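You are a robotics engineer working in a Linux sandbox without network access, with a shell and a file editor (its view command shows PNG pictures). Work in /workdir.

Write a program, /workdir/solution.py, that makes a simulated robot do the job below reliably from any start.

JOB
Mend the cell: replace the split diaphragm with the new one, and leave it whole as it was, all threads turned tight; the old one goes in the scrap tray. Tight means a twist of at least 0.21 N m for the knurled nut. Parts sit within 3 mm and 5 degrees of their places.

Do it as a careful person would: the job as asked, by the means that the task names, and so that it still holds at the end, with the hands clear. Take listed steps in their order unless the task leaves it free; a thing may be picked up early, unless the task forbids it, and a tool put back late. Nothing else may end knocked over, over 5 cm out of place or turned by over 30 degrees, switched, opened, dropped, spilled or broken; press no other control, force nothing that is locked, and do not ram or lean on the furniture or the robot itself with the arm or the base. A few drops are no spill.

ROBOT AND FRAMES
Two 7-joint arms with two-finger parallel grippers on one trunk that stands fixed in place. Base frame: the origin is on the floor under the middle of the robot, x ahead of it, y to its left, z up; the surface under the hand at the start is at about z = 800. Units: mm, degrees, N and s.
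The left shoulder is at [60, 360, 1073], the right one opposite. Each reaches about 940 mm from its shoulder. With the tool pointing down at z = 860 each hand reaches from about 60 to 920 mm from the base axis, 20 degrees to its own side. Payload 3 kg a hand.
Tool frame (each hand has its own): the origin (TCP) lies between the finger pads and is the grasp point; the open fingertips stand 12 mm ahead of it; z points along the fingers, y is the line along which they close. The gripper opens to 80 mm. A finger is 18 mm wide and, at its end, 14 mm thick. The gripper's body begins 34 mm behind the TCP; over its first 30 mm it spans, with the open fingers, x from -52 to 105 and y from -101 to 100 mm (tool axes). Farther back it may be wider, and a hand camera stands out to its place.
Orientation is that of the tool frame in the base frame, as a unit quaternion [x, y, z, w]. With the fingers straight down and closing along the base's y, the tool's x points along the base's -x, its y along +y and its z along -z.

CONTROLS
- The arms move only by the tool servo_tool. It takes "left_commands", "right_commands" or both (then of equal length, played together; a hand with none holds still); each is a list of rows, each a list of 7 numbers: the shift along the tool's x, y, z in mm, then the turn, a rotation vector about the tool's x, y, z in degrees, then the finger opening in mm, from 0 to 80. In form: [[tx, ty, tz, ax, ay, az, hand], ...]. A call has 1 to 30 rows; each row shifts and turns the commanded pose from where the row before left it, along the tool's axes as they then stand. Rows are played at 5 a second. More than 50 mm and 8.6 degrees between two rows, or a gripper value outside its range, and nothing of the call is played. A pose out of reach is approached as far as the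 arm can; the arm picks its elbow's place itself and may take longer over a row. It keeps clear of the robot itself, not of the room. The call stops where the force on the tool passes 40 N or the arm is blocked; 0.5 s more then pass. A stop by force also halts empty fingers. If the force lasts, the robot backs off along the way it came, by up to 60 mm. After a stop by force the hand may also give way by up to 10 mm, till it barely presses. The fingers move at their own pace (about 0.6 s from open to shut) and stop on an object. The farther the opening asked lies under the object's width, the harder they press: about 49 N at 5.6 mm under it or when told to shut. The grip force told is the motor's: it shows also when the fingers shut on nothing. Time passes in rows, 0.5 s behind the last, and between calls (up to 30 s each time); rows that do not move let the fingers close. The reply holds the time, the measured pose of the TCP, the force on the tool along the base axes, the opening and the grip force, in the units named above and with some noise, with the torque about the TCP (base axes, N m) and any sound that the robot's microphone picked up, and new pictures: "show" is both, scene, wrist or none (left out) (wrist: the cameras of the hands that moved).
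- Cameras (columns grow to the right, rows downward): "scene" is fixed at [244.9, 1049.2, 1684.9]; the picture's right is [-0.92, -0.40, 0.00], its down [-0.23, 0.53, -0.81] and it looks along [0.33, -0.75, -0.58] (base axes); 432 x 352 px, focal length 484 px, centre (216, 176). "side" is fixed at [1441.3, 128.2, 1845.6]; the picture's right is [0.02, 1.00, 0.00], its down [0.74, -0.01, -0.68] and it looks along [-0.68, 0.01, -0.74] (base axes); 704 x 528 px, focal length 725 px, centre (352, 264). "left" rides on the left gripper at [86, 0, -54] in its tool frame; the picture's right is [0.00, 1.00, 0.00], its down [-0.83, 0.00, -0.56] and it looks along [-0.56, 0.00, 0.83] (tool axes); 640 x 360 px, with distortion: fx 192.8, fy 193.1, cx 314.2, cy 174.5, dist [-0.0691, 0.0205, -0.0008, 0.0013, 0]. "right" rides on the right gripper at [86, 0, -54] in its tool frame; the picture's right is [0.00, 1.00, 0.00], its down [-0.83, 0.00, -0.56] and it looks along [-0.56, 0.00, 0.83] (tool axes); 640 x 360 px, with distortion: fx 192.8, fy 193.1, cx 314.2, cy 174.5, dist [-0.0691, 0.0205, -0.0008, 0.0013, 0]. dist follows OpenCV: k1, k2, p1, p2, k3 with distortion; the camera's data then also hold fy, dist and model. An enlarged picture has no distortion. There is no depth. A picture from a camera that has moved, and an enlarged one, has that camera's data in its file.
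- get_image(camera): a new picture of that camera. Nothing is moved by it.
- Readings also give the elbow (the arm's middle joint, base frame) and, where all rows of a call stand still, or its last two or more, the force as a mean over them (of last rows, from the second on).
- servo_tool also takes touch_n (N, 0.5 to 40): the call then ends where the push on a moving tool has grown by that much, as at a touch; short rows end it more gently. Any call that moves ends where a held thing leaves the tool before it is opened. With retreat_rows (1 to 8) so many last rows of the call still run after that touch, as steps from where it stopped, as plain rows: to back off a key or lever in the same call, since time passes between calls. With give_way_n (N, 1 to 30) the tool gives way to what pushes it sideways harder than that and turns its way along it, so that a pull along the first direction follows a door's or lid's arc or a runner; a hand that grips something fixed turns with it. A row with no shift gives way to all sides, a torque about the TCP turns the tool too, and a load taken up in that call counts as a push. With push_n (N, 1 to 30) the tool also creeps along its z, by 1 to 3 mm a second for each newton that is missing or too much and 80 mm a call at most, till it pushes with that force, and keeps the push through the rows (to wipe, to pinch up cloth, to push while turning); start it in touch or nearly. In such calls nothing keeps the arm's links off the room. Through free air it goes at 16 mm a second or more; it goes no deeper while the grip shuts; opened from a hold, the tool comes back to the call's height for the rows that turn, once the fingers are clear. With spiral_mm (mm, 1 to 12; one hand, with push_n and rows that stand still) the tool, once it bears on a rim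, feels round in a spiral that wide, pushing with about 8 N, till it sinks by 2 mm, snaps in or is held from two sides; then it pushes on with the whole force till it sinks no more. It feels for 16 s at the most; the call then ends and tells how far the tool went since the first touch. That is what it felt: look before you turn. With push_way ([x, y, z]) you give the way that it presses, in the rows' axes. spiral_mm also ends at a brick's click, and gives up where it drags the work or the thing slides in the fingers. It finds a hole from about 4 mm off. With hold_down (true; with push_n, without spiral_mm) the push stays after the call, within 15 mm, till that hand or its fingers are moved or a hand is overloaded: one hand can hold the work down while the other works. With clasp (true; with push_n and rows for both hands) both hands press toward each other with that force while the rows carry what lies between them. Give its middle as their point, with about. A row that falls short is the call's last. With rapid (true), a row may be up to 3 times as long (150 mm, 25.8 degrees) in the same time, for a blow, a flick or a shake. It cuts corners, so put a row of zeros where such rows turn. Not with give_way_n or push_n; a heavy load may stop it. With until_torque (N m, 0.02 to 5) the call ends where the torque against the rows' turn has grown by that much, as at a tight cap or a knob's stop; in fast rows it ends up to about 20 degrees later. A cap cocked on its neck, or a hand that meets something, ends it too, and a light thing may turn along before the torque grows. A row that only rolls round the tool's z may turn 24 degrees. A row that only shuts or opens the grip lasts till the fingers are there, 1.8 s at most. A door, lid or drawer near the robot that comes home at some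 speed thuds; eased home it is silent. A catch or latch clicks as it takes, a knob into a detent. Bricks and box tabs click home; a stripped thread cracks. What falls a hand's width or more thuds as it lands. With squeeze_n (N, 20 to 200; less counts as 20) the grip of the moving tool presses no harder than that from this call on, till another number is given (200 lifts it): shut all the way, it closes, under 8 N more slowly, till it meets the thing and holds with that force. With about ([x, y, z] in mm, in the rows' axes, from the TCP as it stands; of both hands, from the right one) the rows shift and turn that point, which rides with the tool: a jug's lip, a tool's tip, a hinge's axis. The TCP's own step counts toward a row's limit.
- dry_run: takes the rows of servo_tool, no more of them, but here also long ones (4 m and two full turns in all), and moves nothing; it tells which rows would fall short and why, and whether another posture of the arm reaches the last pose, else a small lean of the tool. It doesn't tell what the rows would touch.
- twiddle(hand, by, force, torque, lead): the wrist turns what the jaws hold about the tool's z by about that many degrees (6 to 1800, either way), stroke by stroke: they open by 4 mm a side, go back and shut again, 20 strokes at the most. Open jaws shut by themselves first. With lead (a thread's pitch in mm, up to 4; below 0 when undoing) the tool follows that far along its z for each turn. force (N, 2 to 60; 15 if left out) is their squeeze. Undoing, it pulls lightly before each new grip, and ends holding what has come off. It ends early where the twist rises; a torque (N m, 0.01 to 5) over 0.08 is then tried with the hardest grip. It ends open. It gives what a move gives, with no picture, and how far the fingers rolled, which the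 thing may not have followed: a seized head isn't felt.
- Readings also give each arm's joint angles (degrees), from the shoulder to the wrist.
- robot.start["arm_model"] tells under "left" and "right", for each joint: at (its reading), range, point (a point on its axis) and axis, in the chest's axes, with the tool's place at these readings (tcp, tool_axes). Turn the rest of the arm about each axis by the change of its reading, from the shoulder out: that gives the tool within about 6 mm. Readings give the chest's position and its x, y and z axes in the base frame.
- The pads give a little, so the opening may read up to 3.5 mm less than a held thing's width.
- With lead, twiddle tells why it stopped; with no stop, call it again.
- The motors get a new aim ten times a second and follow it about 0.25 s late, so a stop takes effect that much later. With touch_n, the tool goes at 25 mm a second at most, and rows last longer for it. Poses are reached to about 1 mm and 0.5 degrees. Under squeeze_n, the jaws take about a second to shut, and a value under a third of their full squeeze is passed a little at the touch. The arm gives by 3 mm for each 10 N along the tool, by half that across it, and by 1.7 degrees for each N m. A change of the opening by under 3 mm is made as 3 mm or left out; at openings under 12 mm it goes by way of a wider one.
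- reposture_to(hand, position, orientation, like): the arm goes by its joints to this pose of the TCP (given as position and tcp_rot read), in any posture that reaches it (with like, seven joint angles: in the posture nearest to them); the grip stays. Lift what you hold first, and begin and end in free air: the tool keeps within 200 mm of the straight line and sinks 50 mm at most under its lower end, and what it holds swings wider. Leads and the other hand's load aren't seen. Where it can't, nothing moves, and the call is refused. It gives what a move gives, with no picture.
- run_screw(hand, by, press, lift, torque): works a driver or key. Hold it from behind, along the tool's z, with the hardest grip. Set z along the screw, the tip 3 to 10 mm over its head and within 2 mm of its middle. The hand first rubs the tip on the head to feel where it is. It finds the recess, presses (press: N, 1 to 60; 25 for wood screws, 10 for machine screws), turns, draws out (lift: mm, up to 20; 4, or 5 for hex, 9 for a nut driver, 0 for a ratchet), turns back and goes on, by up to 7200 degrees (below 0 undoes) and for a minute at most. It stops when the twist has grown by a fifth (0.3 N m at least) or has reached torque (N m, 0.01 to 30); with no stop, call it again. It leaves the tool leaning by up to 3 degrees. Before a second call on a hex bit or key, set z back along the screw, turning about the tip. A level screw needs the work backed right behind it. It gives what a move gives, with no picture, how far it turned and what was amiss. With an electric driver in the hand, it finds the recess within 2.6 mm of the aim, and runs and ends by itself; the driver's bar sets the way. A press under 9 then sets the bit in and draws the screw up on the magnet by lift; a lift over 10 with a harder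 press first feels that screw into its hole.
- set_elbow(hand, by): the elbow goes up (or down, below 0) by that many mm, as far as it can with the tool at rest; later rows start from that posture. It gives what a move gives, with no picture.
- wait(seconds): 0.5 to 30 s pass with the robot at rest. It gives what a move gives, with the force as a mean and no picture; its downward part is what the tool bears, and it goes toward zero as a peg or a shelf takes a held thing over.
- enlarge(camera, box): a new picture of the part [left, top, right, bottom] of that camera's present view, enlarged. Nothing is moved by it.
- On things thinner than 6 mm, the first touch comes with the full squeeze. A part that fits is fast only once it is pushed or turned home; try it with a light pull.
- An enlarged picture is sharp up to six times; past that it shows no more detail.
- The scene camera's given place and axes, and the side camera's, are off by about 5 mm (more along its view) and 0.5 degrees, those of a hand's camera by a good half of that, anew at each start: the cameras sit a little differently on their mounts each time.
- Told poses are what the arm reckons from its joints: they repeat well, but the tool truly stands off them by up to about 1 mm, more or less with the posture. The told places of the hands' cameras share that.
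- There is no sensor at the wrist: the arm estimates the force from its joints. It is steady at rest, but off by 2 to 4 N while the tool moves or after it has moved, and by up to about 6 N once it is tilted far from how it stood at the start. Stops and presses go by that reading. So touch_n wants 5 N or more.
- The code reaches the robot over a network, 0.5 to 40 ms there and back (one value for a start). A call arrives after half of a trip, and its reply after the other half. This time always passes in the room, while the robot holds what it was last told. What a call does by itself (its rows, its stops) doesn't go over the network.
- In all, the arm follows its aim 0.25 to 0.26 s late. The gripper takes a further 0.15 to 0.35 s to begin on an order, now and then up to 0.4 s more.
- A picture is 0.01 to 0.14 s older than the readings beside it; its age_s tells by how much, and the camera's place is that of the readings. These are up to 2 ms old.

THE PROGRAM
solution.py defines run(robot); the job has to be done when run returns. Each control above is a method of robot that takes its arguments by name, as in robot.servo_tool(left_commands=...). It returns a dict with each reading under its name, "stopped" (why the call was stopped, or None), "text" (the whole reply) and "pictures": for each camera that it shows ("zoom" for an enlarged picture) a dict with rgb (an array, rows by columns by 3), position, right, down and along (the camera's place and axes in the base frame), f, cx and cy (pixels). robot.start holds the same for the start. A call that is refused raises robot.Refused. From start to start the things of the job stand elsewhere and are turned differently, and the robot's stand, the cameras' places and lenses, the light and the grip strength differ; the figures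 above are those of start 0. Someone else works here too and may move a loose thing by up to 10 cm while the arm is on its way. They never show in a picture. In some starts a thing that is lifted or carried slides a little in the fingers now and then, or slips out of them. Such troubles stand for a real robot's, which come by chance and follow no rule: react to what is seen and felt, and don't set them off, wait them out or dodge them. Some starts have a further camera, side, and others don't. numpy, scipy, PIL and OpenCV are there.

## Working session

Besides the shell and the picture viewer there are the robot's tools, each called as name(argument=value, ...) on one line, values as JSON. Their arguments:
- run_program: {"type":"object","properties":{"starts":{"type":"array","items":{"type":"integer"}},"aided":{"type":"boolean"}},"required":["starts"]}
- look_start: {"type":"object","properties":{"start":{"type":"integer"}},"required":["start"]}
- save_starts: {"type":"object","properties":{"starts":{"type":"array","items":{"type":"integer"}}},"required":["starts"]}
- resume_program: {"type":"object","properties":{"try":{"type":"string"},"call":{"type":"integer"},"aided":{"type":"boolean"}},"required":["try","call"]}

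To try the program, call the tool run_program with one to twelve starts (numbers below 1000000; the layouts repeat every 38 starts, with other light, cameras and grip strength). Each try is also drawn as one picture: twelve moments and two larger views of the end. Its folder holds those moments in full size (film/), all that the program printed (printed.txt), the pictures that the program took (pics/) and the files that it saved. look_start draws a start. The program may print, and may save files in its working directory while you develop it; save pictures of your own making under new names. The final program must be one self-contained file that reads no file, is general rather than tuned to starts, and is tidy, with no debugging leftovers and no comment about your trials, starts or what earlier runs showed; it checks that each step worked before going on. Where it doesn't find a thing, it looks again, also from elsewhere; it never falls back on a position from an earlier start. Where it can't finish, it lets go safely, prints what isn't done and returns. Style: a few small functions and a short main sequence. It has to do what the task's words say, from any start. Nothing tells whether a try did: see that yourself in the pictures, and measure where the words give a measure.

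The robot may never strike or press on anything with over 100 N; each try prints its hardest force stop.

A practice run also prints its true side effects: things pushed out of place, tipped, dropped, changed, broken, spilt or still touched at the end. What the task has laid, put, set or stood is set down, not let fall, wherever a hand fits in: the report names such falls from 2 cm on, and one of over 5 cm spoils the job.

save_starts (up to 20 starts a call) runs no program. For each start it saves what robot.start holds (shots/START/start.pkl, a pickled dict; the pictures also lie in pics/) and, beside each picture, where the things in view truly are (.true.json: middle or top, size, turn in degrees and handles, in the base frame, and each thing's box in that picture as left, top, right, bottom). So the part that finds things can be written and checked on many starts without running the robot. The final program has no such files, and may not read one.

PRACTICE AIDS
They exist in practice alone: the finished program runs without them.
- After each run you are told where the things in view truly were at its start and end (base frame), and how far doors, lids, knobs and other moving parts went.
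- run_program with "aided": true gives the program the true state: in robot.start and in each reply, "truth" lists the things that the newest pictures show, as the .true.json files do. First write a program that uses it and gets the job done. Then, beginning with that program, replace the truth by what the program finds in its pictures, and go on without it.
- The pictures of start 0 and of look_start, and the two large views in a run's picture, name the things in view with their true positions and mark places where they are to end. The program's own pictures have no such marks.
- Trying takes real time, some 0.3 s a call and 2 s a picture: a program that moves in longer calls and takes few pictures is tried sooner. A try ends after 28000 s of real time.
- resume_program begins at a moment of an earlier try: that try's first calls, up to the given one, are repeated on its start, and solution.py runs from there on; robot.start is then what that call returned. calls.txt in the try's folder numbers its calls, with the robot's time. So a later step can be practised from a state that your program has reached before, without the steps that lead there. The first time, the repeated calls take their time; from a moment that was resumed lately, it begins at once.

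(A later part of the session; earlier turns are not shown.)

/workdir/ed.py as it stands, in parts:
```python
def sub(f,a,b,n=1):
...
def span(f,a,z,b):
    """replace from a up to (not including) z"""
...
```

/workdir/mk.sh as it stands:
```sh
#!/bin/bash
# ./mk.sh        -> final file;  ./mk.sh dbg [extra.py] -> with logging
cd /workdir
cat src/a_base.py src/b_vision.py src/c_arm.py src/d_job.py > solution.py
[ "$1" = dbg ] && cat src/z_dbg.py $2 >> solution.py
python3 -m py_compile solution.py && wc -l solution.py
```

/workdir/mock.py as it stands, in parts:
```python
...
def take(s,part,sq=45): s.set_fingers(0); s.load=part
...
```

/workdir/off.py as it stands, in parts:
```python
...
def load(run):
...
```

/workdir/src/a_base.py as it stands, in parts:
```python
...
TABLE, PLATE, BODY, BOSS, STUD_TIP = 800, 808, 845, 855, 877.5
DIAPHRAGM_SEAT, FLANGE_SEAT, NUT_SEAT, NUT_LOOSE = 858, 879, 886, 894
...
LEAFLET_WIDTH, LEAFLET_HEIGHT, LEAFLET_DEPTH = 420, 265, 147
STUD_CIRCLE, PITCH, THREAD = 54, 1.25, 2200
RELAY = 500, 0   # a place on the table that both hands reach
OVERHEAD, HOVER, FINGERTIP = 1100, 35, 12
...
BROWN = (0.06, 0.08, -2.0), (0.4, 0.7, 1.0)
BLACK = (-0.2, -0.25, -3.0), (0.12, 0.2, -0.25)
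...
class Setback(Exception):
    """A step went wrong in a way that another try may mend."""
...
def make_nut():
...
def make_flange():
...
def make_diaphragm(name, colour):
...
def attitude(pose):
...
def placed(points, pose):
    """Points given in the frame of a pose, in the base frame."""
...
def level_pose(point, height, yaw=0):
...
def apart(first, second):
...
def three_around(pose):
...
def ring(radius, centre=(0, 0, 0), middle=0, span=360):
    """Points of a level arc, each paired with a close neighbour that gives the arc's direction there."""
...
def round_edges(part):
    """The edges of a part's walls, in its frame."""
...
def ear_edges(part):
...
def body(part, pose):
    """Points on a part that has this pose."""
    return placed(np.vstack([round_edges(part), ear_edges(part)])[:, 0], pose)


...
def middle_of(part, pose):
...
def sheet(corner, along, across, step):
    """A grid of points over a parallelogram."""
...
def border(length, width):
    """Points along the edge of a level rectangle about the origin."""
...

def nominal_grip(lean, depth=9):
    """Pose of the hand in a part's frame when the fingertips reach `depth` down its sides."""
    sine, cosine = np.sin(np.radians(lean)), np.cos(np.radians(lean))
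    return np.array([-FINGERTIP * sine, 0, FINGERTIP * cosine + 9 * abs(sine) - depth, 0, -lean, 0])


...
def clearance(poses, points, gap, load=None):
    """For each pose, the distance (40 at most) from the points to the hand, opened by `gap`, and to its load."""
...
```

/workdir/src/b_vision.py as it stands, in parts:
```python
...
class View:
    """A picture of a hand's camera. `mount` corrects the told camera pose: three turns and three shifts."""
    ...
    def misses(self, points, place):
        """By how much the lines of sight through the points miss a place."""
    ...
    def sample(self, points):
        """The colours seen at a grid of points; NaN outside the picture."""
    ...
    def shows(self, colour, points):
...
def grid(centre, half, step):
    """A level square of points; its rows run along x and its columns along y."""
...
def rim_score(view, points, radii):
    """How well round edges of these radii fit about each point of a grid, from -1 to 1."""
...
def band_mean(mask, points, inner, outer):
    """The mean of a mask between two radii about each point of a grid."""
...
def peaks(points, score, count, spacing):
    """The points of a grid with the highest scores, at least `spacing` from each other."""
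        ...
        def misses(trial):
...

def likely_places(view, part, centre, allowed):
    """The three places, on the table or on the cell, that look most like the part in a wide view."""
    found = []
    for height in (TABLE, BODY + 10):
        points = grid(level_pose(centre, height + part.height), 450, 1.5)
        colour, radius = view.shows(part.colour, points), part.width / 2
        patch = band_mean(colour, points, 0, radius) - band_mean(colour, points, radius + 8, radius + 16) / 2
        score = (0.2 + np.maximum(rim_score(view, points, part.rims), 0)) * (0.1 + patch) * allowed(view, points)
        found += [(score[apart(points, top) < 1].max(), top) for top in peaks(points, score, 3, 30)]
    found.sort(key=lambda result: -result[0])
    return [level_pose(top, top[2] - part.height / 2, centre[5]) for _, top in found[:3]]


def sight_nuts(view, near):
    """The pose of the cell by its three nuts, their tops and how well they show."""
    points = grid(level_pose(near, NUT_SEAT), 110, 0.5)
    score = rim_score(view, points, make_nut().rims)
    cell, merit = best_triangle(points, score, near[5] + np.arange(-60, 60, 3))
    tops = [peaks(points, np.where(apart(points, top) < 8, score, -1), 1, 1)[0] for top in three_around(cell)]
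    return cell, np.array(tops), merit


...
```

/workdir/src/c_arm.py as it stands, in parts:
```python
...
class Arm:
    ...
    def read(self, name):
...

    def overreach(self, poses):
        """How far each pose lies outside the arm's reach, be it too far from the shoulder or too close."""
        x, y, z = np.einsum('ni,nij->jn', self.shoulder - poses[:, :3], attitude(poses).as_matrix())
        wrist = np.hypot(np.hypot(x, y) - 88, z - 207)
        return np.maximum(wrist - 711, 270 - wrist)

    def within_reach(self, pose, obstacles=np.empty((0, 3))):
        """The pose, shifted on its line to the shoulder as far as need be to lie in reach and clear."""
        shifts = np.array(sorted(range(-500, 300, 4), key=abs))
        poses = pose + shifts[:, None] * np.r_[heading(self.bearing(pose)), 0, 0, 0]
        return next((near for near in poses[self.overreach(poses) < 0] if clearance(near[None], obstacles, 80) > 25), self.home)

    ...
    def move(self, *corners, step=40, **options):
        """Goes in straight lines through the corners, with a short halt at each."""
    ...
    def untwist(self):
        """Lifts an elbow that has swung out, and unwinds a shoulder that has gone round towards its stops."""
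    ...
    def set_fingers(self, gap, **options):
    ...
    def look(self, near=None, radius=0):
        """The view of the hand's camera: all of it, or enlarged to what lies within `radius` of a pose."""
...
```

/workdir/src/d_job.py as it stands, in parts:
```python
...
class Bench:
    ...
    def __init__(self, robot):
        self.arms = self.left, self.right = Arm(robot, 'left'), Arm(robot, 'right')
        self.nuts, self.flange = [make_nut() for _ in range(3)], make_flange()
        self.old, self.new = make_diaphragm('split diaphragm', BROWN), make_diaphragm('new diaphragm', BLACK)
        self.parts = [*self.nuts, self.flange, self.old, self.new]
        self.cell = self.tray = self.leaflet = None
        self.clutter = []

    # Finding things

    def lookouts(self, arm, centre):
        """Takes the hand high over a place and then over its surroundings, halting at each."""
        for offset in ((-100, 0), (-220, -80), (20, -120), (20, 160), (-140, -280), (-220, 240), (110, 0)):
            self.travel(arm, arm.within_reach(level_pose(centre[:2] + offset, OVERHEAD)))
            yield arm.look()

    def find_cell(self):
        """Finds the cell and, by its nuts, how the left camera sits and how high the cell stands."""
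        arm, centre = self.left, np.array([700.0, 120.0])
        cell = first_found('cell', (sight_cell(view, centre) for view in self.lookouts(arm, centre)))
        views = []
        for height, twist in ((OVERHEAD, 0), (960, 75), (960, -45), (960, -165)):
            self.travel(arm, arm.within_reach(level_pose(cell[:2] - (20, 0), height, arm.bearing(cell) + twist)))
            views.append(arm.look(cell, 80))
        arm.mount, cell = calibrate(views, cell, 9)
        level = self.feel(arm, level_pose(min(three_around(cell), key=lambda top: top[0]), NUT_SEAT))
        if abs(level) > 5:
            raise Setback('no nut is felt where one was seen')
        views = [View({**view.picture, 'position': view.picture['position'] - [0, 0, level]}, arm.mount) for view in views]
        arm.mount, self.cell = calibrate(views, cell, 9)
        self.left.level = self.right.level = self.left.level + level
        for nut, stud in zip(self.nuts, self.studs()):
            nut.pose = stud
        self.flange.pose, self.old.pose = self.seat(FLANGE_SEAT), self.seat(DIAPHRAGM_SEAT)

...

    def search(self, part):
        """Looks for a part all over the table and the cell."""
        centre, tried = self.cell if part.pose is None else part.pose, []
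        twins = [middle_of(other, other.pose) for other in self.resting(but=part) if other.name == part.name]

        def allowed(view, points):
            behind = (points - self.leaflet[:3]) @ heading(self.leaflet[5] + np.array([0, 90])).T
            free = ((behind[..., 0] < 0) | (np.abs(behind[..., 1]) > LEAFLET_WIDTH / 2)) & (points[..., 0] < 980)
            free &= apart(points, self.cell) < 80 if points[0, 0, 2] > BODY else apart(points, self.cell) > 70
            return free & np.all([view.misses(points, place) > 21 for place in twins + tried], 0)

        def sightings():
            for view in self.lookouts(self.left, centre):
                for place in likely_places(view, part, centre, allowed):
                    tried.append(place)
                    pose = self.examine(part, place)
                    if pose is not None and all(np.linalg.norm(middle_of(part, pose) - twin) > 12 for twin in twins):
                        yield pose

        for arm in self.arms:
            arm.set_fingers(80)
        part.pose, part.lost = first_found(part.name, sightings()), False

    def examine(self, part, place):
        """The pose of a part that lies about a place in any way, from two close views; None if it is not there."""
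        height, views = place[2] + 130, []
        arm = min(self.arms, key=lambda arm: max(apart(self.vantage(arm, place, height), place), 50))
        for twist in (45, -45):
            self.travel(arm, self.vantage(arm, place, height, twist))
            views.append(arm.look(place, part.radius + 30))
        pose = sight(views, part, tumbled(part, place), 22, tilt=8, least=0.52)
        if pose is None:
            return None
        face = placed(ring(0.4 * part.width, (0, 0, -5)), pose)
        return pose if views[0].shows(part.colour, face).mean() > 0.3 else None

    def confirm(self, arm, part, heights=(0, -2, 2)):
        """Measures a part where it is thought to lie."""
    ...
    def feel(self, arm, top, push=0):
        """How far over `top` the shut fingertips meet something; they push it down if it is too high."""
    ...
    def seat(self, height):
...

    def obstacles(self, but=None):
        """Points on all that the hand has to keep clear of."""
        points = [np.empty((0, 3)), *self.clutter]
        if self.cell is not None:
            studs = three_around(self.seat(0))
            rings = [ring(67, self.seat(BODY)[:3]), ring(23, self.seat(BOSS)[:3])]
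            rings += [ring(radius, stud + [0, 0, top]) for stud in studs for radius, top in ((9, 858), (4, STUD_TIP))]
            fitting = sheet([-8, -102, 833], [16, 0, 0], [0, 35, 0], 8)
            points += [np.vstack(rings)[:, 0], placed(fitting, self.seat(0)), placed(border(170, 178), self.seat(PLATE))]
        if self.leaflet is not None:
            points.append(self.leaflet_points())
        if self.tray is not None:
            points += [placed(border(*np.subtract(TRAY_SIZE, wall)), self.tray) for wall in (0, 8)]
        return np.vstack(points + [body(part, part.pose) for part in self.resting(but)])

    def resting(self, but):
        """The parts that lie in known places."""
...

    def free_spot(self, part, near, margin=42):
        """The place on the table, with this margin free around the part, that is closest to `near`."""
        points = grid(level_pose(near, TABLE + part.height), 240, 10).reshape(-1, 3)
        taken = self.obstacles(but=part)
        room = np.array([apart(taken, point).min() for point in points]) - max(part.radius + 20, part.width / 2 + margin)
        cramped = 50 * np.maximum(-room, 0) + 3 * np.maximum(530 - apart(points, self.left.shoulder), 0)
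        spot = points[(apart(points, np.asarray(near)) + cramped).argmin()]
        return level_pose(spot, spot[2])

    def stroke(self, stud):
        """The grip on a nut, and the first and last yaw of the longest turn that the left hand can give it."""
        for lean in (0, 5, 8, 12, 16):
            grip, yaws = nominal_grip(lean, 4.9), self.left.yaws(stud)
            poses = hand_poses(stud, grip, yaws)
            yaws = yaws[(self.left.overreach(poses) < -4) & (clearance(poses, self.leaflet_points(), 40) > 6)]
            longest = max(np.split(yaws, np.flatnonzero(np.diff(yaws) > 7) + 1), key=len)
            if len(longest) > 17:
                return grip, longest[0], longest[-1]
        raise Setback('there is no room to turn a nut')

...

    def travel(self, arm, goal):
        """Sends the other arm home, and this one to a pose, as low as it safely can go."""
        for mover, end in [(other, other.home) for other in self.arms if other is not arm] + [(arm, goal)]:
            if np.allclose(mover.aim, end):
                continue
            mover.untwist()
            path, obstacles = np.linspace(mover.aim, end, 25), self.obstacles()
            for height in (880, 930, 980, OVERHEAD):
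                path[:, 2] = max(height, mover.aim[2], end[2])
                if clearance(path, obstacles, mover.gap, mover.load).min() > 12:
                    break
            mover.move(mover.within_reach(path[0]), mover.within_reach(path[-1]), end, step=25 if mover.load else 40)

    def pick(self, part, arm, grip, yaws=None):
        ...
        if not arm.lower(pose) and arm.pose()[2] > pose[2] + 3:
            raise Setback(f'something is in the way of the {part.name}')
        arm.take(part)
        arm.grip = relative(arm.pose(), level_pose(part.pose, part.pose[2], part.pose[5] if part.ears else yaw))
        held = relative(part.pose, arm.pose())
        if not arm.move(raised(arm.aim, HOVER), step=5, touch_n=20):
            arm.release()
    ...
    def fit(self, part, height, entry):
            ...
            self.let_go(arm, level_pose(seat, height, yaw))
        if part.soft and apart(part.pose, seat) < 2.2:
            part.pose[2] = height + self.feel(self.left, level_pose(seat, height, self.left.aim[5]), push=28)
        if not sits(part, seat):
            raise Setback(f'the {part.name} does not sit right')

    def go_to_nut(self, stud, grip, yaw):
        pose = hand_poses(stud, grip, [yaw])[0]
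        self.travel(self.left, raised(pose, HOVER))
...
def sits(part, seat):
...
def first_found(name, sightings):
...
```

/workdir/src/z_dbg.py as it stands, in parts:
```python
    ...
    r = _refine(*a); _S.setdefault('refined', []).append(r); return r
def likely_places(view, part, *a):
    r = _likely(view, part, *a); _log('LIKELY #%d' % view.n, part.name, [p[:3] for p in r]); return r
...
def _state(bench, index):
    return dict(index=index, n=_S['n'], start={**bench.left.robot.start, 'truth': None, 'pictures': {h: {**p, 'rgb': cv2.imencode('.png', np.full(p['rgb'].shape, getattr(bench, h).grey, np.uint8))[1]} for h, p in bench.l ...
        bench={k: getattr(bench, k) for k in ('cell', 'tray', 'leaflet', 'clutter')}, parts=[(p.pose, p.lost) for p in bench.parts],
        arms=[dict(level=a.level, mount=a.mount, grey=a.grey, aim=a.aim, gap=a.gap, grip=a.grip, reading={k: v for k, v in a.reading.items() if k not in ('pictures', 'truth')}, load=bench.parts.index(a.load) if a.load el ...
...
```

```bash
cd /workdir && cat lk.py reg2.py mock.py; ls shots/0; cat shots/0/pics/*side*.true.json | head -60
```

```text
# ranks of the true part among the likely places, over all wide views with truth
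exec(open('/workdir/off.py').read())
import glob,os,re
cases=[]
if not os.path.exists('/tmp/wide.pkl'):
    W=[]
    for r in sorted(glob.glob('runs/01[689]_*')):
        run=os.path.basename(r); log=open(r+'/log.txt').read()
        m=re.search(r'leaflet \[([^\]]*)\]',log)
        if not m: continue
        leaf=np.array(m.group(1).split(),float); st=sorted(glob.glob(r+'/state_*.pkl'))
        cell=pickle.load(open(st[0],'rb'))['bench']['cell']
        for v in pickle.load(open(r+'/views.pkl','rb')):
            if v['near'] is None and v['truth'] and v['hand'][2]>1080: W.append((run,leaf,cell,v))
    pickle.dump(W,open('/tmp/wide.pkl','wb'))
W=pickle.load(open('/tmp/wide.pkl','rb'))
print(len(W))
P={'knurled nut':make_nut(),'new diaphragm':make_diaphragm('new diaphragm',BLACK),'split diaphragm':make_diaphragm('split diaphragm',BROWN),'flange':make_flange()}
from collections import Counter
R=Counter()
for run,leaf,cell,v in W:
    view=View({**v['pic'],'rgb':cv2.imdecode(v['jpg'],1)},v['mount'],v['grey'])
    T=[(next((k for k in P if k in t['name']),None),np.array(t['centre'],float),t['tilt']) for t in v['truth'] if 'centre' in t]
    T=[t for t in T if t[0]]
    for name,c,tilt in T:
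        if apart(c,cell)<57 and tilt<3 and c[2]>848: continue
        part=P[name]; others=[(P[n],o) for n,o,_ in T if o is not c and n==name]
        def allowed(view, points):
            behind = (points - leaf[:3]) @ heading(leaf[5] + np.array([0, 90])).T
            free = ((behind[..., 0] < 0) | (np.abs(behind[..., 1]) > LEAFLET_WIDTH / 2)) & (points[..., 0] < 980)
            free &= apart(points, cell) < 80 if points[0, 0, 2] > BODY else apart(points, cell) > 70
            return free & np.all([view.misses(points,o)>21 for p,o in others], 0)
        L=likely_places(view,part,cell,allowed)
        d=[apart(l,c) for l in L]; k=next((i for i,x in enumerate(d) if x<18),9)
        R[name,k]+=1
        if k: print(run,v['n'],name,c,tilt,k,'px',view.project(c).round(),[tuple(l[:3].round().astype(int).tolist()) for l in L],'cell',cell[:2].round())
print(sorted(R.items()))
# python3 reg2.py 'glob' name-part : replays sightings and compares with the truth
exec(open('/workdir/off.py').read())
import glob,os,collections,re
def mk(name): return {'nut':make_nut(),'flange':make_flange()}.get(name) or make_diaphragm(name,BLACK)
_refine=refine; R=[]
def refine(*a):
    r=_refine(*a); R.append(r); return r
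G=collections.defaultdict(list)
for run in sorted(glob.glob('runs/'+sys.argv[1])):
    run=os.path.basename(run); V={v['n']:v for v in load(run)}
    for v in V.values():
        for name,ns,guesses,a,k,r,best in v['sights']:
            if sys.argv[2] not in name: continue
            part=mk(name); R.clear()
            if len(ns)==2: guesses=tumbled(part,level_pose(guesses[0],middle_of(part,guesses[0])[2]+4,guesses[0][5]))
            p=sight([V[n]['view'] for n in ns],part,guesses,*a,**k); q,ag=max(R,key=lambda r:r[1].sum()/np.sqrt(len(r[1])))
            tr=[np.array(t['centre']) for t in v['truth'] or [] if 'centre' in t and name.split()[0] in t['name'] and np.linalg.norm(np.array(t['centre'])-guesses[0][:3])<25]
            kind='search' if len(ns)==2 else 'hand' if len(a)>1 else 'confirm'
            c=tr[0] if tr else np.full(3,np.nan)
            G[name,kind,bool(tr)].append(np.r_[best[1],ag.mean(),middle_of(part,best[0])-c,middle_of(part,q)-c,tilt_of(best[0])[0],tilt_of(q)[0]])
            if tr and (ag.mean()<0.6 or np.abs(middle_of(part,q)-c).max()>1.8) or not tr and ag.mean()>0.4: print(run,ns,name,kind,G[name,kind,bool(tr)][-1])
for k in sorted(G):
    g=np.array(G[k]); print(k,len(g),'q old',np.percentile(g[:,0],[0,50,100]),'new',np.percentile(g[:,1],[0,50,100]),'\n    rms old',np.sqrt((g[:,2:5]**2).mean(0)),'new',np.sqrt((g[:,5:8]**2).mean(0)),'tilt',g[:,8:].mean(0),g[:,8:].max(0))
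import pickle,json,glob,sys,time,numpy as np,traceback
np.set_printoptions(suppress=True, precision=1, linewidth=200)
exec(''.join(open('src/'+f).read() for f in ('a_base.py','b_vision.py','c_arm.py','d_job.py')))
LEAF={0:(863,263,-1),1:(834,115,-6),2:(907,318,-2),4:(805,-140,-1),5:(870,-65,-19),6:(894,287,-7),7:(934,270,11),8:(832,10,0),9:(949,9,4),12:(737,131,3),21:(858,184,-4),25:(843,181,-12)}
class Mock:
    class Refused(Exception): pass
    def __init__(s,start):
        s.start=start; s.r={k:v for k,v in start.items() if k!='pictures'}; s.t=0; s.worst=(99,)
    def servo_tool(s,rapid=False,**k):
        h='left' if 'left_commands' in k else 'right'; rows=np.array(k[h+'_commands']); assert len(rows)<=30
        p=np.array(s.r[h+'_position']); R=Rotation.from_quat(s.r[h+'_tcp_rot']); s.r=dict(s.r); arm=getattr(s.bench,h)
        j=list(s.r[h+'_joint angles']); poses=[]
        for r in rows:
            pure=np.abs(r[[0,1,3,4]]).max()<1e-6
            assert np.linalg.norm(r[:3])<=50 and np.linalg.norm(r[3:6])<=(25.8 if rapid else 24.001 if pure else 8.6),r
            b0=arm.bearing(p); y0=(R*DOWN.inv()).as_euler('xyz',degrees=True)[2]
            p=p+R.apply(r[:3]); R=R*Rotation.from_rotvec(r[3:6],degrees=True); e=(R*DOWN.inv()).as_euler('xyz',degrees=True)
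            j[6]+=arm.sense*(wrap(e[2]-y0)-wrap(arm.bearing(p)-b0)); poses.append(np.r_[p,e])
            assert -205<j[6]<112,j
        poses=np.array(poses); s.over=max(getattr(s,'over',-99),arm.overreach(poses).max())
        if s.bench.leaflet is not None: s.worst=min(s.worst,(clearance(poses,s.bench.leaflet_points(),rows[-1,6]).min(),s.step))
        s.t+=len(rows)*.2+.5+(.7 if len(rows)==1 else 0)
        s.r.update({h+'_position':p,h+'_tcp_rot':R.as_quat(),h+'_joint angles':j,'stopped':'x' if k.get('until_torque')==TIGHT else None})
        if rows[-1,6]>0: s.r[h+'_opening']=rows[-1,6]
        return s.r
def press(s,pose,force): s.move(pose,step=2,touch_n=force); return 0
def take(s,part,sq=45): s.set_fingers(0); s.load=part
Arm.feels=lambda s,p:True
Arm.untwist=lambda s:None
Bench.feel=lambda s,a,t,push=0:0
Arm.twist=lambda s: 0.6*bool(s.load)
_log=lambda *a:None
Arm.press,Arm.take=press,take
Arm.look=lambda s,*a:None
sight=lambda v,part,g,*a,**k: g[0].copy()
_pick=Bench.pick
def pick(s,part,arm,grip,*a):
    r=_pick(s,part,arm,grip,*a)
    if 'dia' in part.name or grip[4]: s.out.append('%s:%s%d@%d'%(part.name[:3],arm.side[0],-grip[4],arm.aim[5]-arm.bearing(arm.aim)))
    return r
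Bench.pick=pick
for st in [int(a) for a in sys.argv[1:]] or range(38):
    d=pickle.load(open(f'shots/{st}/start.pkl','rb')); T={}
    for f in glob.glob(f'shots/{st}/pics/*.true.json'):
        for t in json.load(open(f))['things']:
            if 'centre' in t: T[t['name']]=t
    if st==20: T['split diaphragm']=dict(centre=(748,233),yaw=-90)
    if st==24: T['scrap tray']=dict(centre=(700,-90),yaw=-90)
    rb=Mock(d); b=rb.bench=Bench(rb); b.out=[]; t0=time.time()
    c=T['split diaphragm']; cell=level_pose(c['centre'],886,c['yaw']+90); tray=level_pose(T['scrap tray']['centre'],830,T['scrap tray']['yaw']+90); new=T['new diaphragm']['centre']
    lf=LEAF.get(st,(max(cell[0]+110,new[0]+50 if abs(new[1]-cell[1]-100)<260 else 0),cell[1]+100,0))
    def fc():
        b.cell=cell
        for nut,top in zip(b.nuts,three_around(cell)): nut.pose=level_pose(top,886)
        b.flange.pose,b.old.pose=b.seat(879),b.seat(858)
    def fs(): b.tray=tray; b.leaflet=level_pose(lf,800,lf[2]); b.new.pose=level_pose(new,811); b.travel(b.right,b.vantage(b.right,cell,960))
    b.find_cell,b.find_surroundings=fc,fs; sight_tray=lambda v,c:tray
    try:
        for rb.step,step in plan(b):
            step()
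            if rb.step=='lift the flange off': parks=[tuple((p.pose[:2]-cell[:2]).round().astype(int).tolist()) for p in b.parts[:4]]; pickle.dump([p.pose for p in b.parts[:4]],open(f'/tmp/park{st}.pkl','wb'))
        b.withdraw()
        print(st,'ok t=%d'%rb.t,b.out,[(int(-g[4]),int(l-f)) for g,f,l in (b.stroke(n.pose) for n in b.nuts) if l-f<270],'over %.0f'%rb.over,'leaf %.0f'%rb.worst[0],rb.worst[1:],parks,'%.0fs'%(time.time()-t0),flush=True)
    except Setback as e: print(st,'FAIL',rb.step,e,b.out,flush=True)
pics
start.pkl
{"time_s": 0.0, "things": [{"name": "new diaphragm", "centre": [762.0, 31.0, 805.0], "size": [54.0, 54.0, 11.0], "yaw": 168.0, "tilt": 0, "foot_top_z": [800.0, 811.0], "box": [270, 371, 303, 402]}, {"name": "clamp flange", "centre": [742.0, 154.0, 869.0], "size": [121.0, 108.0, 21.0], "yaw": -93.0, "tilt": 0, "foot_top_z": [858.0, 879.0], "box": [324, 330, 396, 385]}, {"name": "knurled nut", "centre": [783.0, 152.0, 876.0], "size": [28.0, 27.0, 20.0], "yaw": -93.0, "tilt": 0, "foot_top_z": [866.0, 886.0], "box": [350, 361, 368, 380]}, {"name": "knurled nut", "centre": [700.0, 109.0, 876.0], "size": [28.0, 27.0, 20.0], "yaw": -93.0, "tilt": 0, "foot_top_z": [866.0, 886.0], "box": [323, 320, 341, 338]}, {"name": "knurled nut", "centre": [705.0, 203.0, 876.0], "size": [28.0, 27.0, 20.0], "yaw": -93.0, "tilt": 0, "foot_top_z": [866.0, 886.0], "box": [379, 322, 396, 340]}, {"name": "split diaphragm", "centre": [729.0, 155.0, 852.0], "size": [54.0, 54.0, 11.0], "yaw": -93.0, "tilt": 0, "foot_top_z": [847.0, 858.0], "box": [351, 343, 368, 351]}, {"name": "scrap tray", "top": [590.0, -39.0, 803.0], "size": [86.0, 106.0], "yaw": 157.0}, {"name": "scrap tray", "centre": [590.0, -39.0, 815.0], "size": [110.0, 130.0, 30.0], "yaw": 157.0, "tilt": 0, "foot_top_z":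 [800.0, 830.0], "box": [207, 271, 295, 339]}]}
```

```bash
cd /workdir && cat ed.py && cat > lk2.py <<'E'
# evidence at the true parts in wide views
exec(open('/workdir/off.py').read())
import glob,os,re
if not os.path.exists('/tmp/wide2.pkl'):
    W=[]
    for r in sorted(glob.glob('runs/01[689]_*')+glob.glob('runs/02[02]_*')):
        run=os.path.basename(r); log=open(r+'/log.txt').read()
        m=re.search(r'leaflet \[([^\]]*)\]',log)
        if not m or not os.path.exists(r+'/views.pkl'): continue
        leaf=np.array(m.group(1).split(),float); st=sorted(glob.glob(r+'/state_*.pkl'))
        cell=pickle.load(open(st[0],'rb'))['bench']['cell']
        k=0
        for v in pickle.load(open(r+'/views.pkl','rb')):
            if v['near'] is None and v['truth'] and v['hand'][2]>1080 and k<22: W.append((run,leaf,cell,v)); k+=1
    pickle.dump(W,open('/tmp/wide2.pkl','wb'))
W=pickle.load(open('/tmp/wide2.pkl','rb'))
print(len(W))
P={'knurled nut':make_nut(),'new diaphragm':make_diaphragm('new diaphragm',BLACK),'split diaphragm':make_diaphragm('split diaphragm',BROWN),'flange':make_flange()}
from collections import defaultdict
R=defaultdict(list)
for run,leaf,cell,v in W:
    view=View({**v['pic'],'rgb':cv2.imdecode(v['jpg'],1)},v['mount'],v['grey'])
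    T=[(next((k for k in P if k in t['name']),None),np.array(t['centre'],float),t['tilt']) for t in v['truth'] if 'centre' in t]
    for name,c,tilt in [t for t in T if t[0]]:
        if apart(c,cell)<57 and tilt<3 and c[2]>848: continue
        part=P[name]; h=TABLE if apart(c,cell)>75 else BODY+10
        points=grid(level_pose(c,h+part.height),70,1.5)
        colour, radius = view.shows(part.colour, points), part.width / 2
        patch = band_mean(colour, points, 0, radius) - band_mean(colour, points, radius + 8, radius + 16) / 2
        rim=np.maximum(rim_score(view, points, part.rims), 0)
        score = (0.2 + rim) * (0.1 + patch)*(apart(points,c)<18)
        i=np.unravel_index(score.argmax(),score.shape)
        R[name].append((patch[i],rim[i],score[i]))
        if name=='flange':
            s=np.log(view.sample(ring(20.5,c+[0,0,10])).mean(-1)+8)-np.log(view.grey.mean()+8); o=np.log(view.sample(ring(80,c-[0,0,10])).mean(-1)+8)-np.log(view.grey.mean()+8)
            print(run,v['n'],c,tilt,np.array(R[name][-1]),np.nanpercentile(s,[20,50,80]),np.nanmedian(o).round(2))
for k,g in R.items(): print(k,len(g),'\n',np.percentile(g,[0,2,5,10,25,50],axis=0).T)
E
python3 lk2.py 2>&1 | tail -90
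```

```text
def sub(f,a,b,n=1):
    f={'a':'src/a_base.py','b':'src/b_vision.py','c':'src/c_arm.py','d':'src/d_job.py','z':'src/z_dbg.py'}.get(f,f)
    s=open(f).read(); assert s.count(a)>=1,(f,a); assert n==0 or s.count(a)==n,(f,a,s.count(a)); open(f,'w').write(s.replace(a,b))
def span(f,a,z,b):
    """replace from a up to (not including) z"""
    f={'a':'src/a_base.py','b':'src/b_vision.py','c':'src/c_arm.py','d':'src/d_job.py','z':'src/z_dbg.py'}.get(f,f)
    s=open(f).read(); assert s.count(a)==1,(f,a,s.count(a)); i=s.index(a); j=s.index(z,i) if z else len(s); open(f,'w').write(s[:i]+b+s[j:])
285
016_start9 275 [624. 283. 810.] 0 [0.5  0.68 0.53] [-0.61  0.25  0.41] 0.03
018_start65 213 [608. 307. 810.] 0 [0.5  0.59 0.47] [-0.44  0.07  0.2 ] -0.1
018_start70 235 [758. 237. 813.] 5 [0.56 0.62 0.54] [-0.87  0.11  0.15] 0.02
020_start65 249 [607. 307. 810.] 0 [0.5  0.59 0.47] [-0.58  0.29  0.35] 0.03
020_start67 246 [627. 416. 810.] 0 [0.5  0.63 0.5 ] [-0.6   0.35  0.43] 0.01
020_start70 251 [766. 289. 810.] 0 [0.5  0.65 0.51] [-0.78  0.26  0.31] 0.19
020_start74 229 [490.  34. 810.] 0 [0.5  0.69 0.53] [-0.63  0.41  0.43] 0.04
020_start85 292 [624. 282. 810.] 0 [0.5  0.58 0.47] [-0.49  0.24  0.29] 0.0
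020_start89 216 [721. 353. 810.] 0 [0.5  0.61 0.48] [-0.68  0.04  0.17] 0.02
022_start12 244 [649. 180. 824.] 10 [0.58 0.63 0.56] [-1.13  0.25  0.36] -0.07
022_start12 265 [ 289. -128.  810.] 0 [0.5  0.61 0.49] [-0.72  0.14  0.2 ] -0.04
022_start12 290 [517.  20. 826.] 29 [0.5  0.7  0.54] [-0.87  0.33  0.44] 0.06
022_start12 314 [ 308. -109.  810.] 0 [0.5  0.64 0.5 ] [-0.78  0.1   0.18] 0.03
022_start12 377 [605. 397. 810.] 0 [0.5  0.6  0.48] [-0.86 -0.11  0.13] -0.1
022_start12 399 [605. 397. 810.] 0 [0.5  0.34 0.33] [-0.43 -0.09  0.06] 0.08
022_start12 423 [605. 397. 810.] 0 [0.5  0.51 0.43] [-0.51  0.1   0.13] 0.15
022_start12 446 [605. 397. 810.] 0 [0.5  0.36 0.34] [-0.46 -0.07  0.06] 0.08
022_start12 470 [605. 397. 810.] 0 [0.5  0.65 0.51] [-0.78  0.25  0.41] 0.0
022_start12 492 [605. 397. 810.] 0 [0.5  0.35 0.33] [-0.51 -0.1   0.04] 0.06
022_start7 290 [621. 350. 810.] 0 [0.5  0.61 0.49] [-0.54  0.27  0.38] 0.01
new diaphragm 280 
 [[0.   0.46 0.62 0.75 0.94 0.98]
 [0.   0.33 0.51 0.61 0.81 0.85]
 [0.02 0.32 0.48 0.68 1.07 1.14]]
flange 20 
 [[0.5  0.5  0.5  0.5  0.5  0.5 ]
 [0.34 0.35 0.35 0.36 0.58 0.61]
 [0.33 0.33 0.33 0.34 0.47 0.49]]
knurled nut 186 
 [[-0.    0.    0.09  0.55  0.89  0.96]
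 [ 0.    0.    0.13  0.31  0.62  0.88]
 [ 0.02  0.03  0.08  0.4   0.71  1.14]]
split diaphragm 14 
 [[0.92 0.94 0.96 0.99 1.   1.  ]
 [0.56 0.57 0.59 0.62 0.66 0.7 ]
 [0.78 0.8  0.85 0.9  0.94 0.99]]
```

```bash
cd /workdir && cp -r src old/src022 && cat > /tmp/e.py <<'E'
from ed import *
sub('a', "STUD_CIRCLE, PITCH", "WORKTOP = 420, 460   # how far the free table reaches in front of the cell and to each side of it\nSTUD_CIRCLE, PITCH")
sub('a', """    return placed(np.vstack([round_edges(part), ear_edges(part)])[:, 0], pose)""",
"""    disc = [ring(radius, (0, 0, -13)) for radius in (29, 35) if part.ears]
    return placed(np.vstack([round_edges(part), ear_edges(part), *disc])[:, 0], pose)""")
span('b', "def likely_places", "def sight_nuts", '''def likely_places(view, part, centre, allowed):
    """Up to three places, on the table or on the cell, that look most like the part in a wide view."""
    found = []
    for height in (TABLE, BODY + 10):
        points = grid(level_pose(centre, height + part.height), 480, 1.5)
        colour, radius = view.shows(part.colour, points), part.width / 2
        patch = band_mean(colour, points, 0, radius) - band_mean(colour, points, radius + 8, radius + 16) / 2
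        score = (0.2 + np.maximum(rim_score(view, points, part.rims), 0)) * patch * (patch > 0.15) * allowed(view, points)
        found += [(score[apart(points, top) < 1].max(), top) for top in peaks(points, score, 3, 30)]
    found.sort(key=lambda result: -result[0])
    return [level_pose(top, top[2] - part.height / 2, centre[5]) for score, top in found[:3] if score > 0]


''')
span('c', "    def overreach", "    def within_reach", '''    def overreach(self, poses):
        """How far each pose lies outside the arm's reach: too far out, or too close to the shoulder or the other arm."""
        x, y, z = np.einsum('ni,nij->jn', self.shoulder - poses[:, :3], attitude(poses).as_matrix())
        wrist = np.hypot(np.hypot(x, y) - 88, z - 207)
        other = np.linalg.norm(poses[:, :3] + [0, 0, 100] - self.home[:3] * [1, -1, 1], axis=1)
        return np.max([wrist - 711, 235 - wrist, 340 - other], 0)

''')
span('d', "    def lookouts", "    def find_cell", '''    def lookouts(self, arm, first):
        """Takes the hand high over a place and then over the rest of the table, halting at each."""
        middle = first if self.cell is None else self.cell
        offsets = (-220, -80), (20, -120), (20, 160), (-140, -280), (-220, 240), (110, 0)
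        for place in (first[:2] - (100, 0), *(middle[:2] + offsets)):
            self.travel(arm, arm.within_reach(level_pose(place, OVERHEAD), self.obstacles()))
            yield arm.look()

''')
span('d', "    def search", "    def examine", '''    def search(self, part):
        """Looks for a part all over the table and the cell."""
        last, tried = self.cell if part.pose is None else part.pose, []
        twins = [middle_of(other, other.pose) for other in self.resting(but=part) if other.name == part.name]

        def allowed(view, points):
            free = apart(points, self.cell) < 80 if points[0, 0, 2] > BODY else apart(points, self.cell) > 70
            new = np.all([view.misses(points, place) > 21 for place in twins + tried], 0)
            return free & new & (self.margin(points) > 0)

        def sightings():
            for view in self.lookouts(self.left, last):
                for place in likely_places(view, part, level_pose(self.cell, TABLE, last[5]), allowed):
                    tried.append(place)
                    pose = self.examine(part, place)
                    if pose is not None and all(np.linalg.norm(middle_of(part, pose) - twin) > 12 for twin in twins):
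                        yield pose

        for arm in self.arms:
            arm.set_fingers(80)
        part.pose, part.lost = first_found(part.name, sightings()), False

''')
sub('d', "        return pose if views[0].shows(part.colour, face).mean() > 0.3 else None", "        return pose if any(view.shows(part.colour, face).mean() > 0.3 for view in views) else None")
sub('d', '''    def obstacles(self, but=None):''', '''    def margin(self, points):
        """How far points lie within the free part of the table."""
        x, y = np.moveaxis((points - self.cell[:3]) @ attitude(self.cell).as_matrix()[:, :2], -1, 0)
        back, aside = np.moveaxis((points - self.leaflet[:3]) @ attitude(self.leaflet).as_matrix()[:, :2], -1, 0)
        return np.min([WORKTOP[0] + x, WORKTOP[1] - np.abs(y), np.maximum(-back, np.abs(aside) - LEAFLET_WIDTH / 2)], 0)

    def obstacles(self, but=None):''')
span('d', "        if self.cell is not None:\n            studs", "        if self.leaflet is not None", '''        if self.cell is not None:
            points.append(placed(fixtures(), self.seat(0)))
''')
sub('a', "def nominal_grip", '''def fixtures():
    """Points on the cell and on the bounds of its table, about the floor under the cell."""
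    rings = [ring(radius, (0, 0, top)) for radius, top in ((67, BODY), (55, BODY), (43, BODY), (23, BOSS))]
    for stud in three_around(np.zeros(6)):
        rings += [ring(9, stud + [0, 0, FLANGE_SEAT - 21]), ring(4, stud + [0, 0, STUD_TIP])]
    fitting = sheet([-8, -102, 833], [16, 0, 0], [0, 35, 0], 8)
    bounds = [sheet([70, side * (WORKTOP[1] + 45), TABLE], [330, 0, 0], [0, 0, 450], 25) for side in (1, -1)]
    return np.vstack([np.vstack(rings)[:, 0], fitting, border(170, 178) + [0, 0, PLATE], *bounds])


def nominal_grip''')
span('d', "    def free_spot", "    def stroke", '''    def free_spot(self, part, near, margin=42):
        """The place on the table, with this margin free around the part, that is closest to `near`."""
        points = grid(level_pose(near, TABLE + part.height), 240, 10).reshape(-1, 3)
        taken = self.obstacles(but=part)
        room = np.minimum([apart(taken, point).min() for point in points], self.margin(points))
        lack = np.maximum(max(part.radius + 20, part.width / 2 + margin) - room, 0)
        cramped = 50 * lack + 3 * np.maximum(530 - apart(points, self.left.shoulder), 0)
        spot = points[(apart(points, np.asarray(near)) + cramped).argmin()]
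        return level_pose(spot, spot[2])

''')
span('d', "    def travel", "    def pick", '''    def route(self, arm, goal):
        """The corners of the lowest clear way to a pose; failing that, of the way over the middle of the table."""
        path, obstacles = np.linspace(arm.aim, goal, 25), self.obstacles()
        for height in (880, 930, 980, OVERHEAD):
            path[:, 2] = max(height, arm.aim[2], goal[2])
            if clearance(path, obstacles, arm.gap, arm.load).min() > 12:
                return path[0], path[-1]
        return path[0], np.r_[RELAY, path[12, 2:]], path[-1]

    def travel(self, arm, goal):
        """Sends the other arm home, and this one to a pose."""
        for mover, end in [(other, other.home) for other in self.arms if other is not arm] + [(arm, goal)]:
            if not np.allclose(mover.aim, end):
                mover.untwist()
                mover.move(*map(mover.within_reach, self.route(mover, end)), end, step=25 if mover.load else 40)

''')
sub('d', """            raise Setback(f'something is in the way of the {part.name}')""",
"""            self.clutter.append(placed(np.outer([1, -1], [0, arm.gap / 2 + 7, 0]) - [0, 0, FINGERTIP], arm.pose()))
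            raise Setback(f'something is in the way of the {part.name}')""")
sub('d', """        arm.take(part)
        arm.grip = rel""", """        arm.take(part)
        self.snags.clear()
        arm.grip = rel""")
sub('d', "self.clutter.append(placed(np.outer", "self.snags.append(placed(np.outer")
sub('d', "        self.clutter = []\n", "        self.clutter, self.snags = [], []   # points on unknown things that a load, or the open fingers, have met\n")
sub('d', "[np.empty((0, 3)), *self.clutter]", "[np.empty((0, 3)), *self.clutter, *self.snags]")
sub('d', """        if part.soft and apart(part.pose, seat) < 2.2:
            part.pose[2] = height + self.feel(self.left, level_pose(seat, height, self.left.aim[5]), push=28)
""", """        if part.soft and apart(part.pose, seat) < 2.2:
            felt = height + self.feel(self.left, level_pose(seat, height, self.left.aim[5]), push=28)
            if part.pose[2] > felt + 4:
                self.left.set_fingers(80)
                self.confirm(self.left, part, (0, -4, -7))
            part.pose[2] = part.pose[2] if part.pose[2] > felt + 4 else felt
""")
E
python3 /tmp/e.py || PYTHONPATH=. python3 /tmp/e.py; ./mk.sh dbg; grep -h "FELT" runs/02[012]*/log.txt | grep -v None | cut -c1-150
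```

```text
1298 solution.py
 486.4 FELT [733.19  67.56 858.  ] 0.00 [732.52  67.66 857.94   0.1    0.82   0.51]
 514.6 FELT [733.52  67.79 858.  ] -0.10 [733.41  68.6  858.09   0.68   0.83  -4.36]
 493.5 FELT [752.64 175.33 858.  ] -0.10 [752.65 176.19 858.84   0.38  -0.09  64.63]
 515.6 FELT [742.33 109.86 858.  ] 0.20 [742.38 109.96 858.28  -0.33   0.42 -20.97]
 448.1 FELT [658.24  10.16 858.  ] 0.00 [657.54   9.8  857.8   -0.42  -0.49 -10.19]
 567.0 FELT [750.16  44.45 858.  ] -0.30 [750.04  45.36 858.18  -0.04  -0.89 173.86]
 457.0 FELT [650.14  65.85 858.  ] 0.10 [650.26  65.31 858.27  -0.02   0.62   3.66]
 483.1 FELT [698.29 104.12 858.  ] -0.20 [697.75 103.7  857.6    0.08   0.61 -57.98]
 424.2 FELT [712.28 159.95 858.  ] -0.20 [712.06 160.46 857.84   0.05   0.53 -59.07]
 428.7 FELT [747.59 233.85 858.  ] 0.00 [747.59 233.37 857.77   0.01   0.73   1.39]
 462.7 FELT [752.64 175.33 858.  ] 0.00 [752.38 175.6  857.97   0.06   0.85  -3.01]
1032.6 FELT [631.68  66.52 858.  ] 0.00 [632.69  66.56 865.98  -0.02   0.4    2.91]
```

```bash
cd /workdir && cat > /tmp/e.py <<'E'
from ed import *
span('d', "            if part.pose[2] > felt + 4:", "        if not sits(part, seat):", """            self.confirm(self.left, part, (0, -3, -6))
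            part.pose[2] = max(part.pose[2], felt)
""")
E
PYTHONPATH=. python3 /tmp/e.py; sed -i "s/'leaflet', 'clutter')/'leaflet', 'clutter', 'snags')/" src/z_dbg.py; ./mk.sh dbg; grep -c "def fixtures" src/a_base.py; (python3 mock.py $(seq 0 18) > /tmp/m1.txt 2>&1 & python3 mock.py $(seq 19 37) > /tmp/m2.txt 2>&1; wait); cat /tmp/m1.txt /tmp/m2.txt | cut -c1-200
```

```text
1296 solution.py
1
0 ok t=374 ['spl:l0@12', 'new:l-6@-53'] [] over -0 leaf 20 ('fit the new diaphragm',) [(-90, 150), (-140, 100), (-20, 150), (-140, 240)] 3s
1 ok t=391 ['spl:r0@18', 'new:l-6@-41'] [] over -25 leaf 40 ('find the tray and the new diaphragm',) [(-80, 150), (-10, 150), (-60, 220), (40, 240)] 3s
2 ok t=375 ['spl:l12@18', 'new:l0@48'] [] over -0 leaf 40 ('find the tray and the new diaphragm',) [(-90, 140), (-160, 140), (-90, 210), (10, 180)] 3s
3 ok t=391 ['spl:r0@18', 'new:l0@-18'] [] over -8 leaf 12 ('screw a nut on',) [(-90, 150), (-20, 150), (-70, 220), (-180, 0)] 3s
4 ok t=390 ['spl:r0@18', 'new:l0@0'] [] over 26 leaf 40 ('find the tray and the new diaphragm',) [(-100, 150), (-30, 150), (-140, 90), (-70, 250)] 3s
5 ok t=390 ['spl:r0@23', 'new:l0@30'] [] over -1 leaf 40 ('find the tray and the new diaphragm',) [(-90, 150), (-140, 100), (-20, 150), (-110, 250)] 4s
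6 ok t=375 ['spl:l0@12', 'new:l0@0'] [] over -1 leaf 40 ('find the tray and the new diaphragm',) [(-90, 150), (-20, 150), (-90, 220), (10, 250)] 4s
7 ok t=374 ['spl:l0@6', 'new:l12@0'] [] over -2 leaf 40 ('find the tray and the new diaphragm',) [(-90, 140), (-160, 140), (-90, 210), (10, 180)] 5s
8 ok t=390 ['spl:r0@18', 'new:l0@36'] [] over -0 leaf 37 ('fit the new diaphragm',) [(-60, 150), (-50, 220), (10, 150), (50, 250)] 4s
9 ok t=409 ['spl:r6@30', 'new:r0@0', 'new:l0@0', 'nut:l8@0'] [(8, 120)] over -0 leaf 40 ('find the tray and the new diaphragm',) [(-90, 150), (-140, 100), (-20, 150), (-140, 240)] 5s
10 ok t=392 ['spl:r0@24', 'new:l-12@-186'] [] over -0 leaf 4 ('fit the new diaphragm',) [(-80, 150), (-10, 150), (-60, 220), (40, 240)] 4s
11 ok t=390 ['spl:r6@24', 'new:l0@-36'] [] over -0 leaf 12 ('screw a nut on',) [(-90, 150), (-150, 110), (-20, 150), (-110, 250)] 5s
12 ok t=390 ['spl:r0@24', 'new:l0@6'] [] over -4 leaf 9 ('screw a nut on',) [(-60, 150), (-40, 220), (10, 150), (-20, 320)] 5s
13 ok t=417 ['spl:l0@18', 'new:r6@12', 'new:l0@0'] [] over -0 leaf 12 ('screw a nut on',) [(-90, 150), (-20, 150), (-90, 220), (10, 250)] 5s
14 ok t=375 ['spl:l0@12', 'new:l0@0'] [] over -0 leaf 11 ('screw a nut on',) [(-60, 150), (-70, 220), (10, 150), (20, 270)] 5s
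15 ok t=390 ['spl:r0@18', 'new:l0@24'] [] over -26 leaf 12 ('screw a nut on',) [(-50, 150), (-30, 220), (20, 150), (-10, 320)] 4s
16 ok t=374 ['spl:l0@12', 'new:l0@0'] [] over -1 leaf 12 ('screw a nut on',) [(-70, 150), (-70, 220), (0, 150), (20, 270)] 5s
17 ok t=373 ['spl:l0@6', 'new:l0@-90'] [] over -2 leaf 12 ('screw a nut on',) [(-90, 140), (-160, 140), (-90, 210), (10, 180)] 5s
18 ok t=374 ['spl:l0@18', 'new:l0@-78'] [] over -0 leaf 12 ('screw a nut on',) [(-90, 140), (-90, 210), (-20, 150), (10, 250)] 5s
19 ok t=378 ['spl:l0@12', 'new:l-12@-155'] [] over -0 leaf 12 ('screw a nut on',) [(-90, 150), (-20, 150), (-90, 220), (10, 250)] 3s
20 ok t=373 ['spl:l12@12', 'new:l0@84'] [] over -0 leaf 8 ('scrap the split diaphragm',) [(-90, 150), (-140, 100), (-20, 150), (-140, 240)] 3s
21 ok t=391 ['spl:r0@24', 'new:l0@0'] [] over -0 leaf 40 ('find the tray and the new diaphragm',) [(-90, 150), (-20, 150), (-80, 220), (20, 250)] 3s
22 ok t=376 ['spl:l0@18', 'new:l0@0'] [] over -4 leaf 11 ('screw a nut on',) [(-70, 150), (-50, 220), (0, 150), (-30, 320)] 3s
23 ok t=376 ['spl:l0@18', 'new:l-12@-77'] [] over -0 leaf 9 ('fit the new diaphragm',) [(-30, 150), (-40, 220), (30, 190), (-60, 320)] 3s
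24 ok t=374 ['spl:l0@12', 'new:l0@0'] [] over -1 leaf 11 ('undo a nut',) [(-90, 140), (-160, 140), (-90, 210), (10, 180)] 4s
25 ok t=376 ['spl:l0@12', 'new:l0@6'] [] over -0 leaf 40 ('find the tray and the new diaphragm',) [(-90, 150), (-20, 150), (-90, 220), (10, 250)] 4s
26 ok t=389 ['spl:r0@24', 'new:l0@0'] [] over -1 leaf 12 ('screw a nut on',) [(-60, 140), (-50, 210), (10, 150), (-30, 310)] 5s
27 ok t=415 ['spl:r0@24', 'new:r12@54', 'new:l0@0'] [] over -0 leaf 16 ('fit the new diaphragm',) [(-90, 150), (-150, 110), (-20, 150), (-140, 240)] 5s
28 ok t=390 ['spl:r0@18', 'new:l0@0'] [] over -0 leaf 12 ('screw a nut on',) [(-100, 150), (-30, 150), (-90, 220), (10, 250)] 4s
29 ok t=414 ['spl:l0@12', 'spl:r0@0', 'new:l0@-36'] [] over -1 leaf 12 ('screw a nut on',) [(-90, 150), (-140, 100), (-20, 150), (-140, 240)] 6s
30 ok t=388 ['spl:r0@18', 'new:l0@24'] [] over 2 leaf 12 ('screw a nut on',) [(-100, 150), (-30, 150), (-140, 90), (-80, 250)] 5s
31 ok t=390 ['spl:r0@18', 'new:l6@12'] [] over -3 leaf 12 ('screw a nut on',) [(-80, 160), (-10, 150), (-140, 70), (-30, 250)] 5s
32 ok t=416 ['spl:l0@18', 'new:r12@36', 'new:l0@0'] [] over -0 leaf 12 ('screw a nut on',) [(-90, 140), (-160, 140), (-90, 210), (10, 180)] 6s
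33 ok t=390 ['spl:r0@18', 'new:l0@12'] [] over -10 leaf 28 ('fit the new diaphragm',) [(-80, 150), (-10, 150), (-60, 220), (40, 240)] 5s
34 ok t=377 ['spl:l0@12', 'new:l0@0'] [] over -2 leaf 12 ('screw a nut on',) [(-60, 150), (-60, 220), (10, 150), (-80, 320)] 5s
35 ok t=376 ['spl:l0@12', 'new:l0@90'] [] over -1 leaf 12 ('screw a nut on',) [(-80, 150), (-10, 150), (-70, 220), (20, 270)] 5s
36 ok t=372 ['spl:l0@-23', 'new:l0@18'] [] over -10 leaf 28 ('fit the new diaphragm',) [(-90, 140), (-80, 210), (-20, 150), (-180, 20)] 5s
37 ok t=383 ['spl:r0@24', 'new:l0@36', 'nut:l12@-6'] [(12, 120)] over -1 leaf 19 ('screw a nut on',) [(-100, 150), (-30, 150), (-140, 90), (-80, 250)] 5s
```

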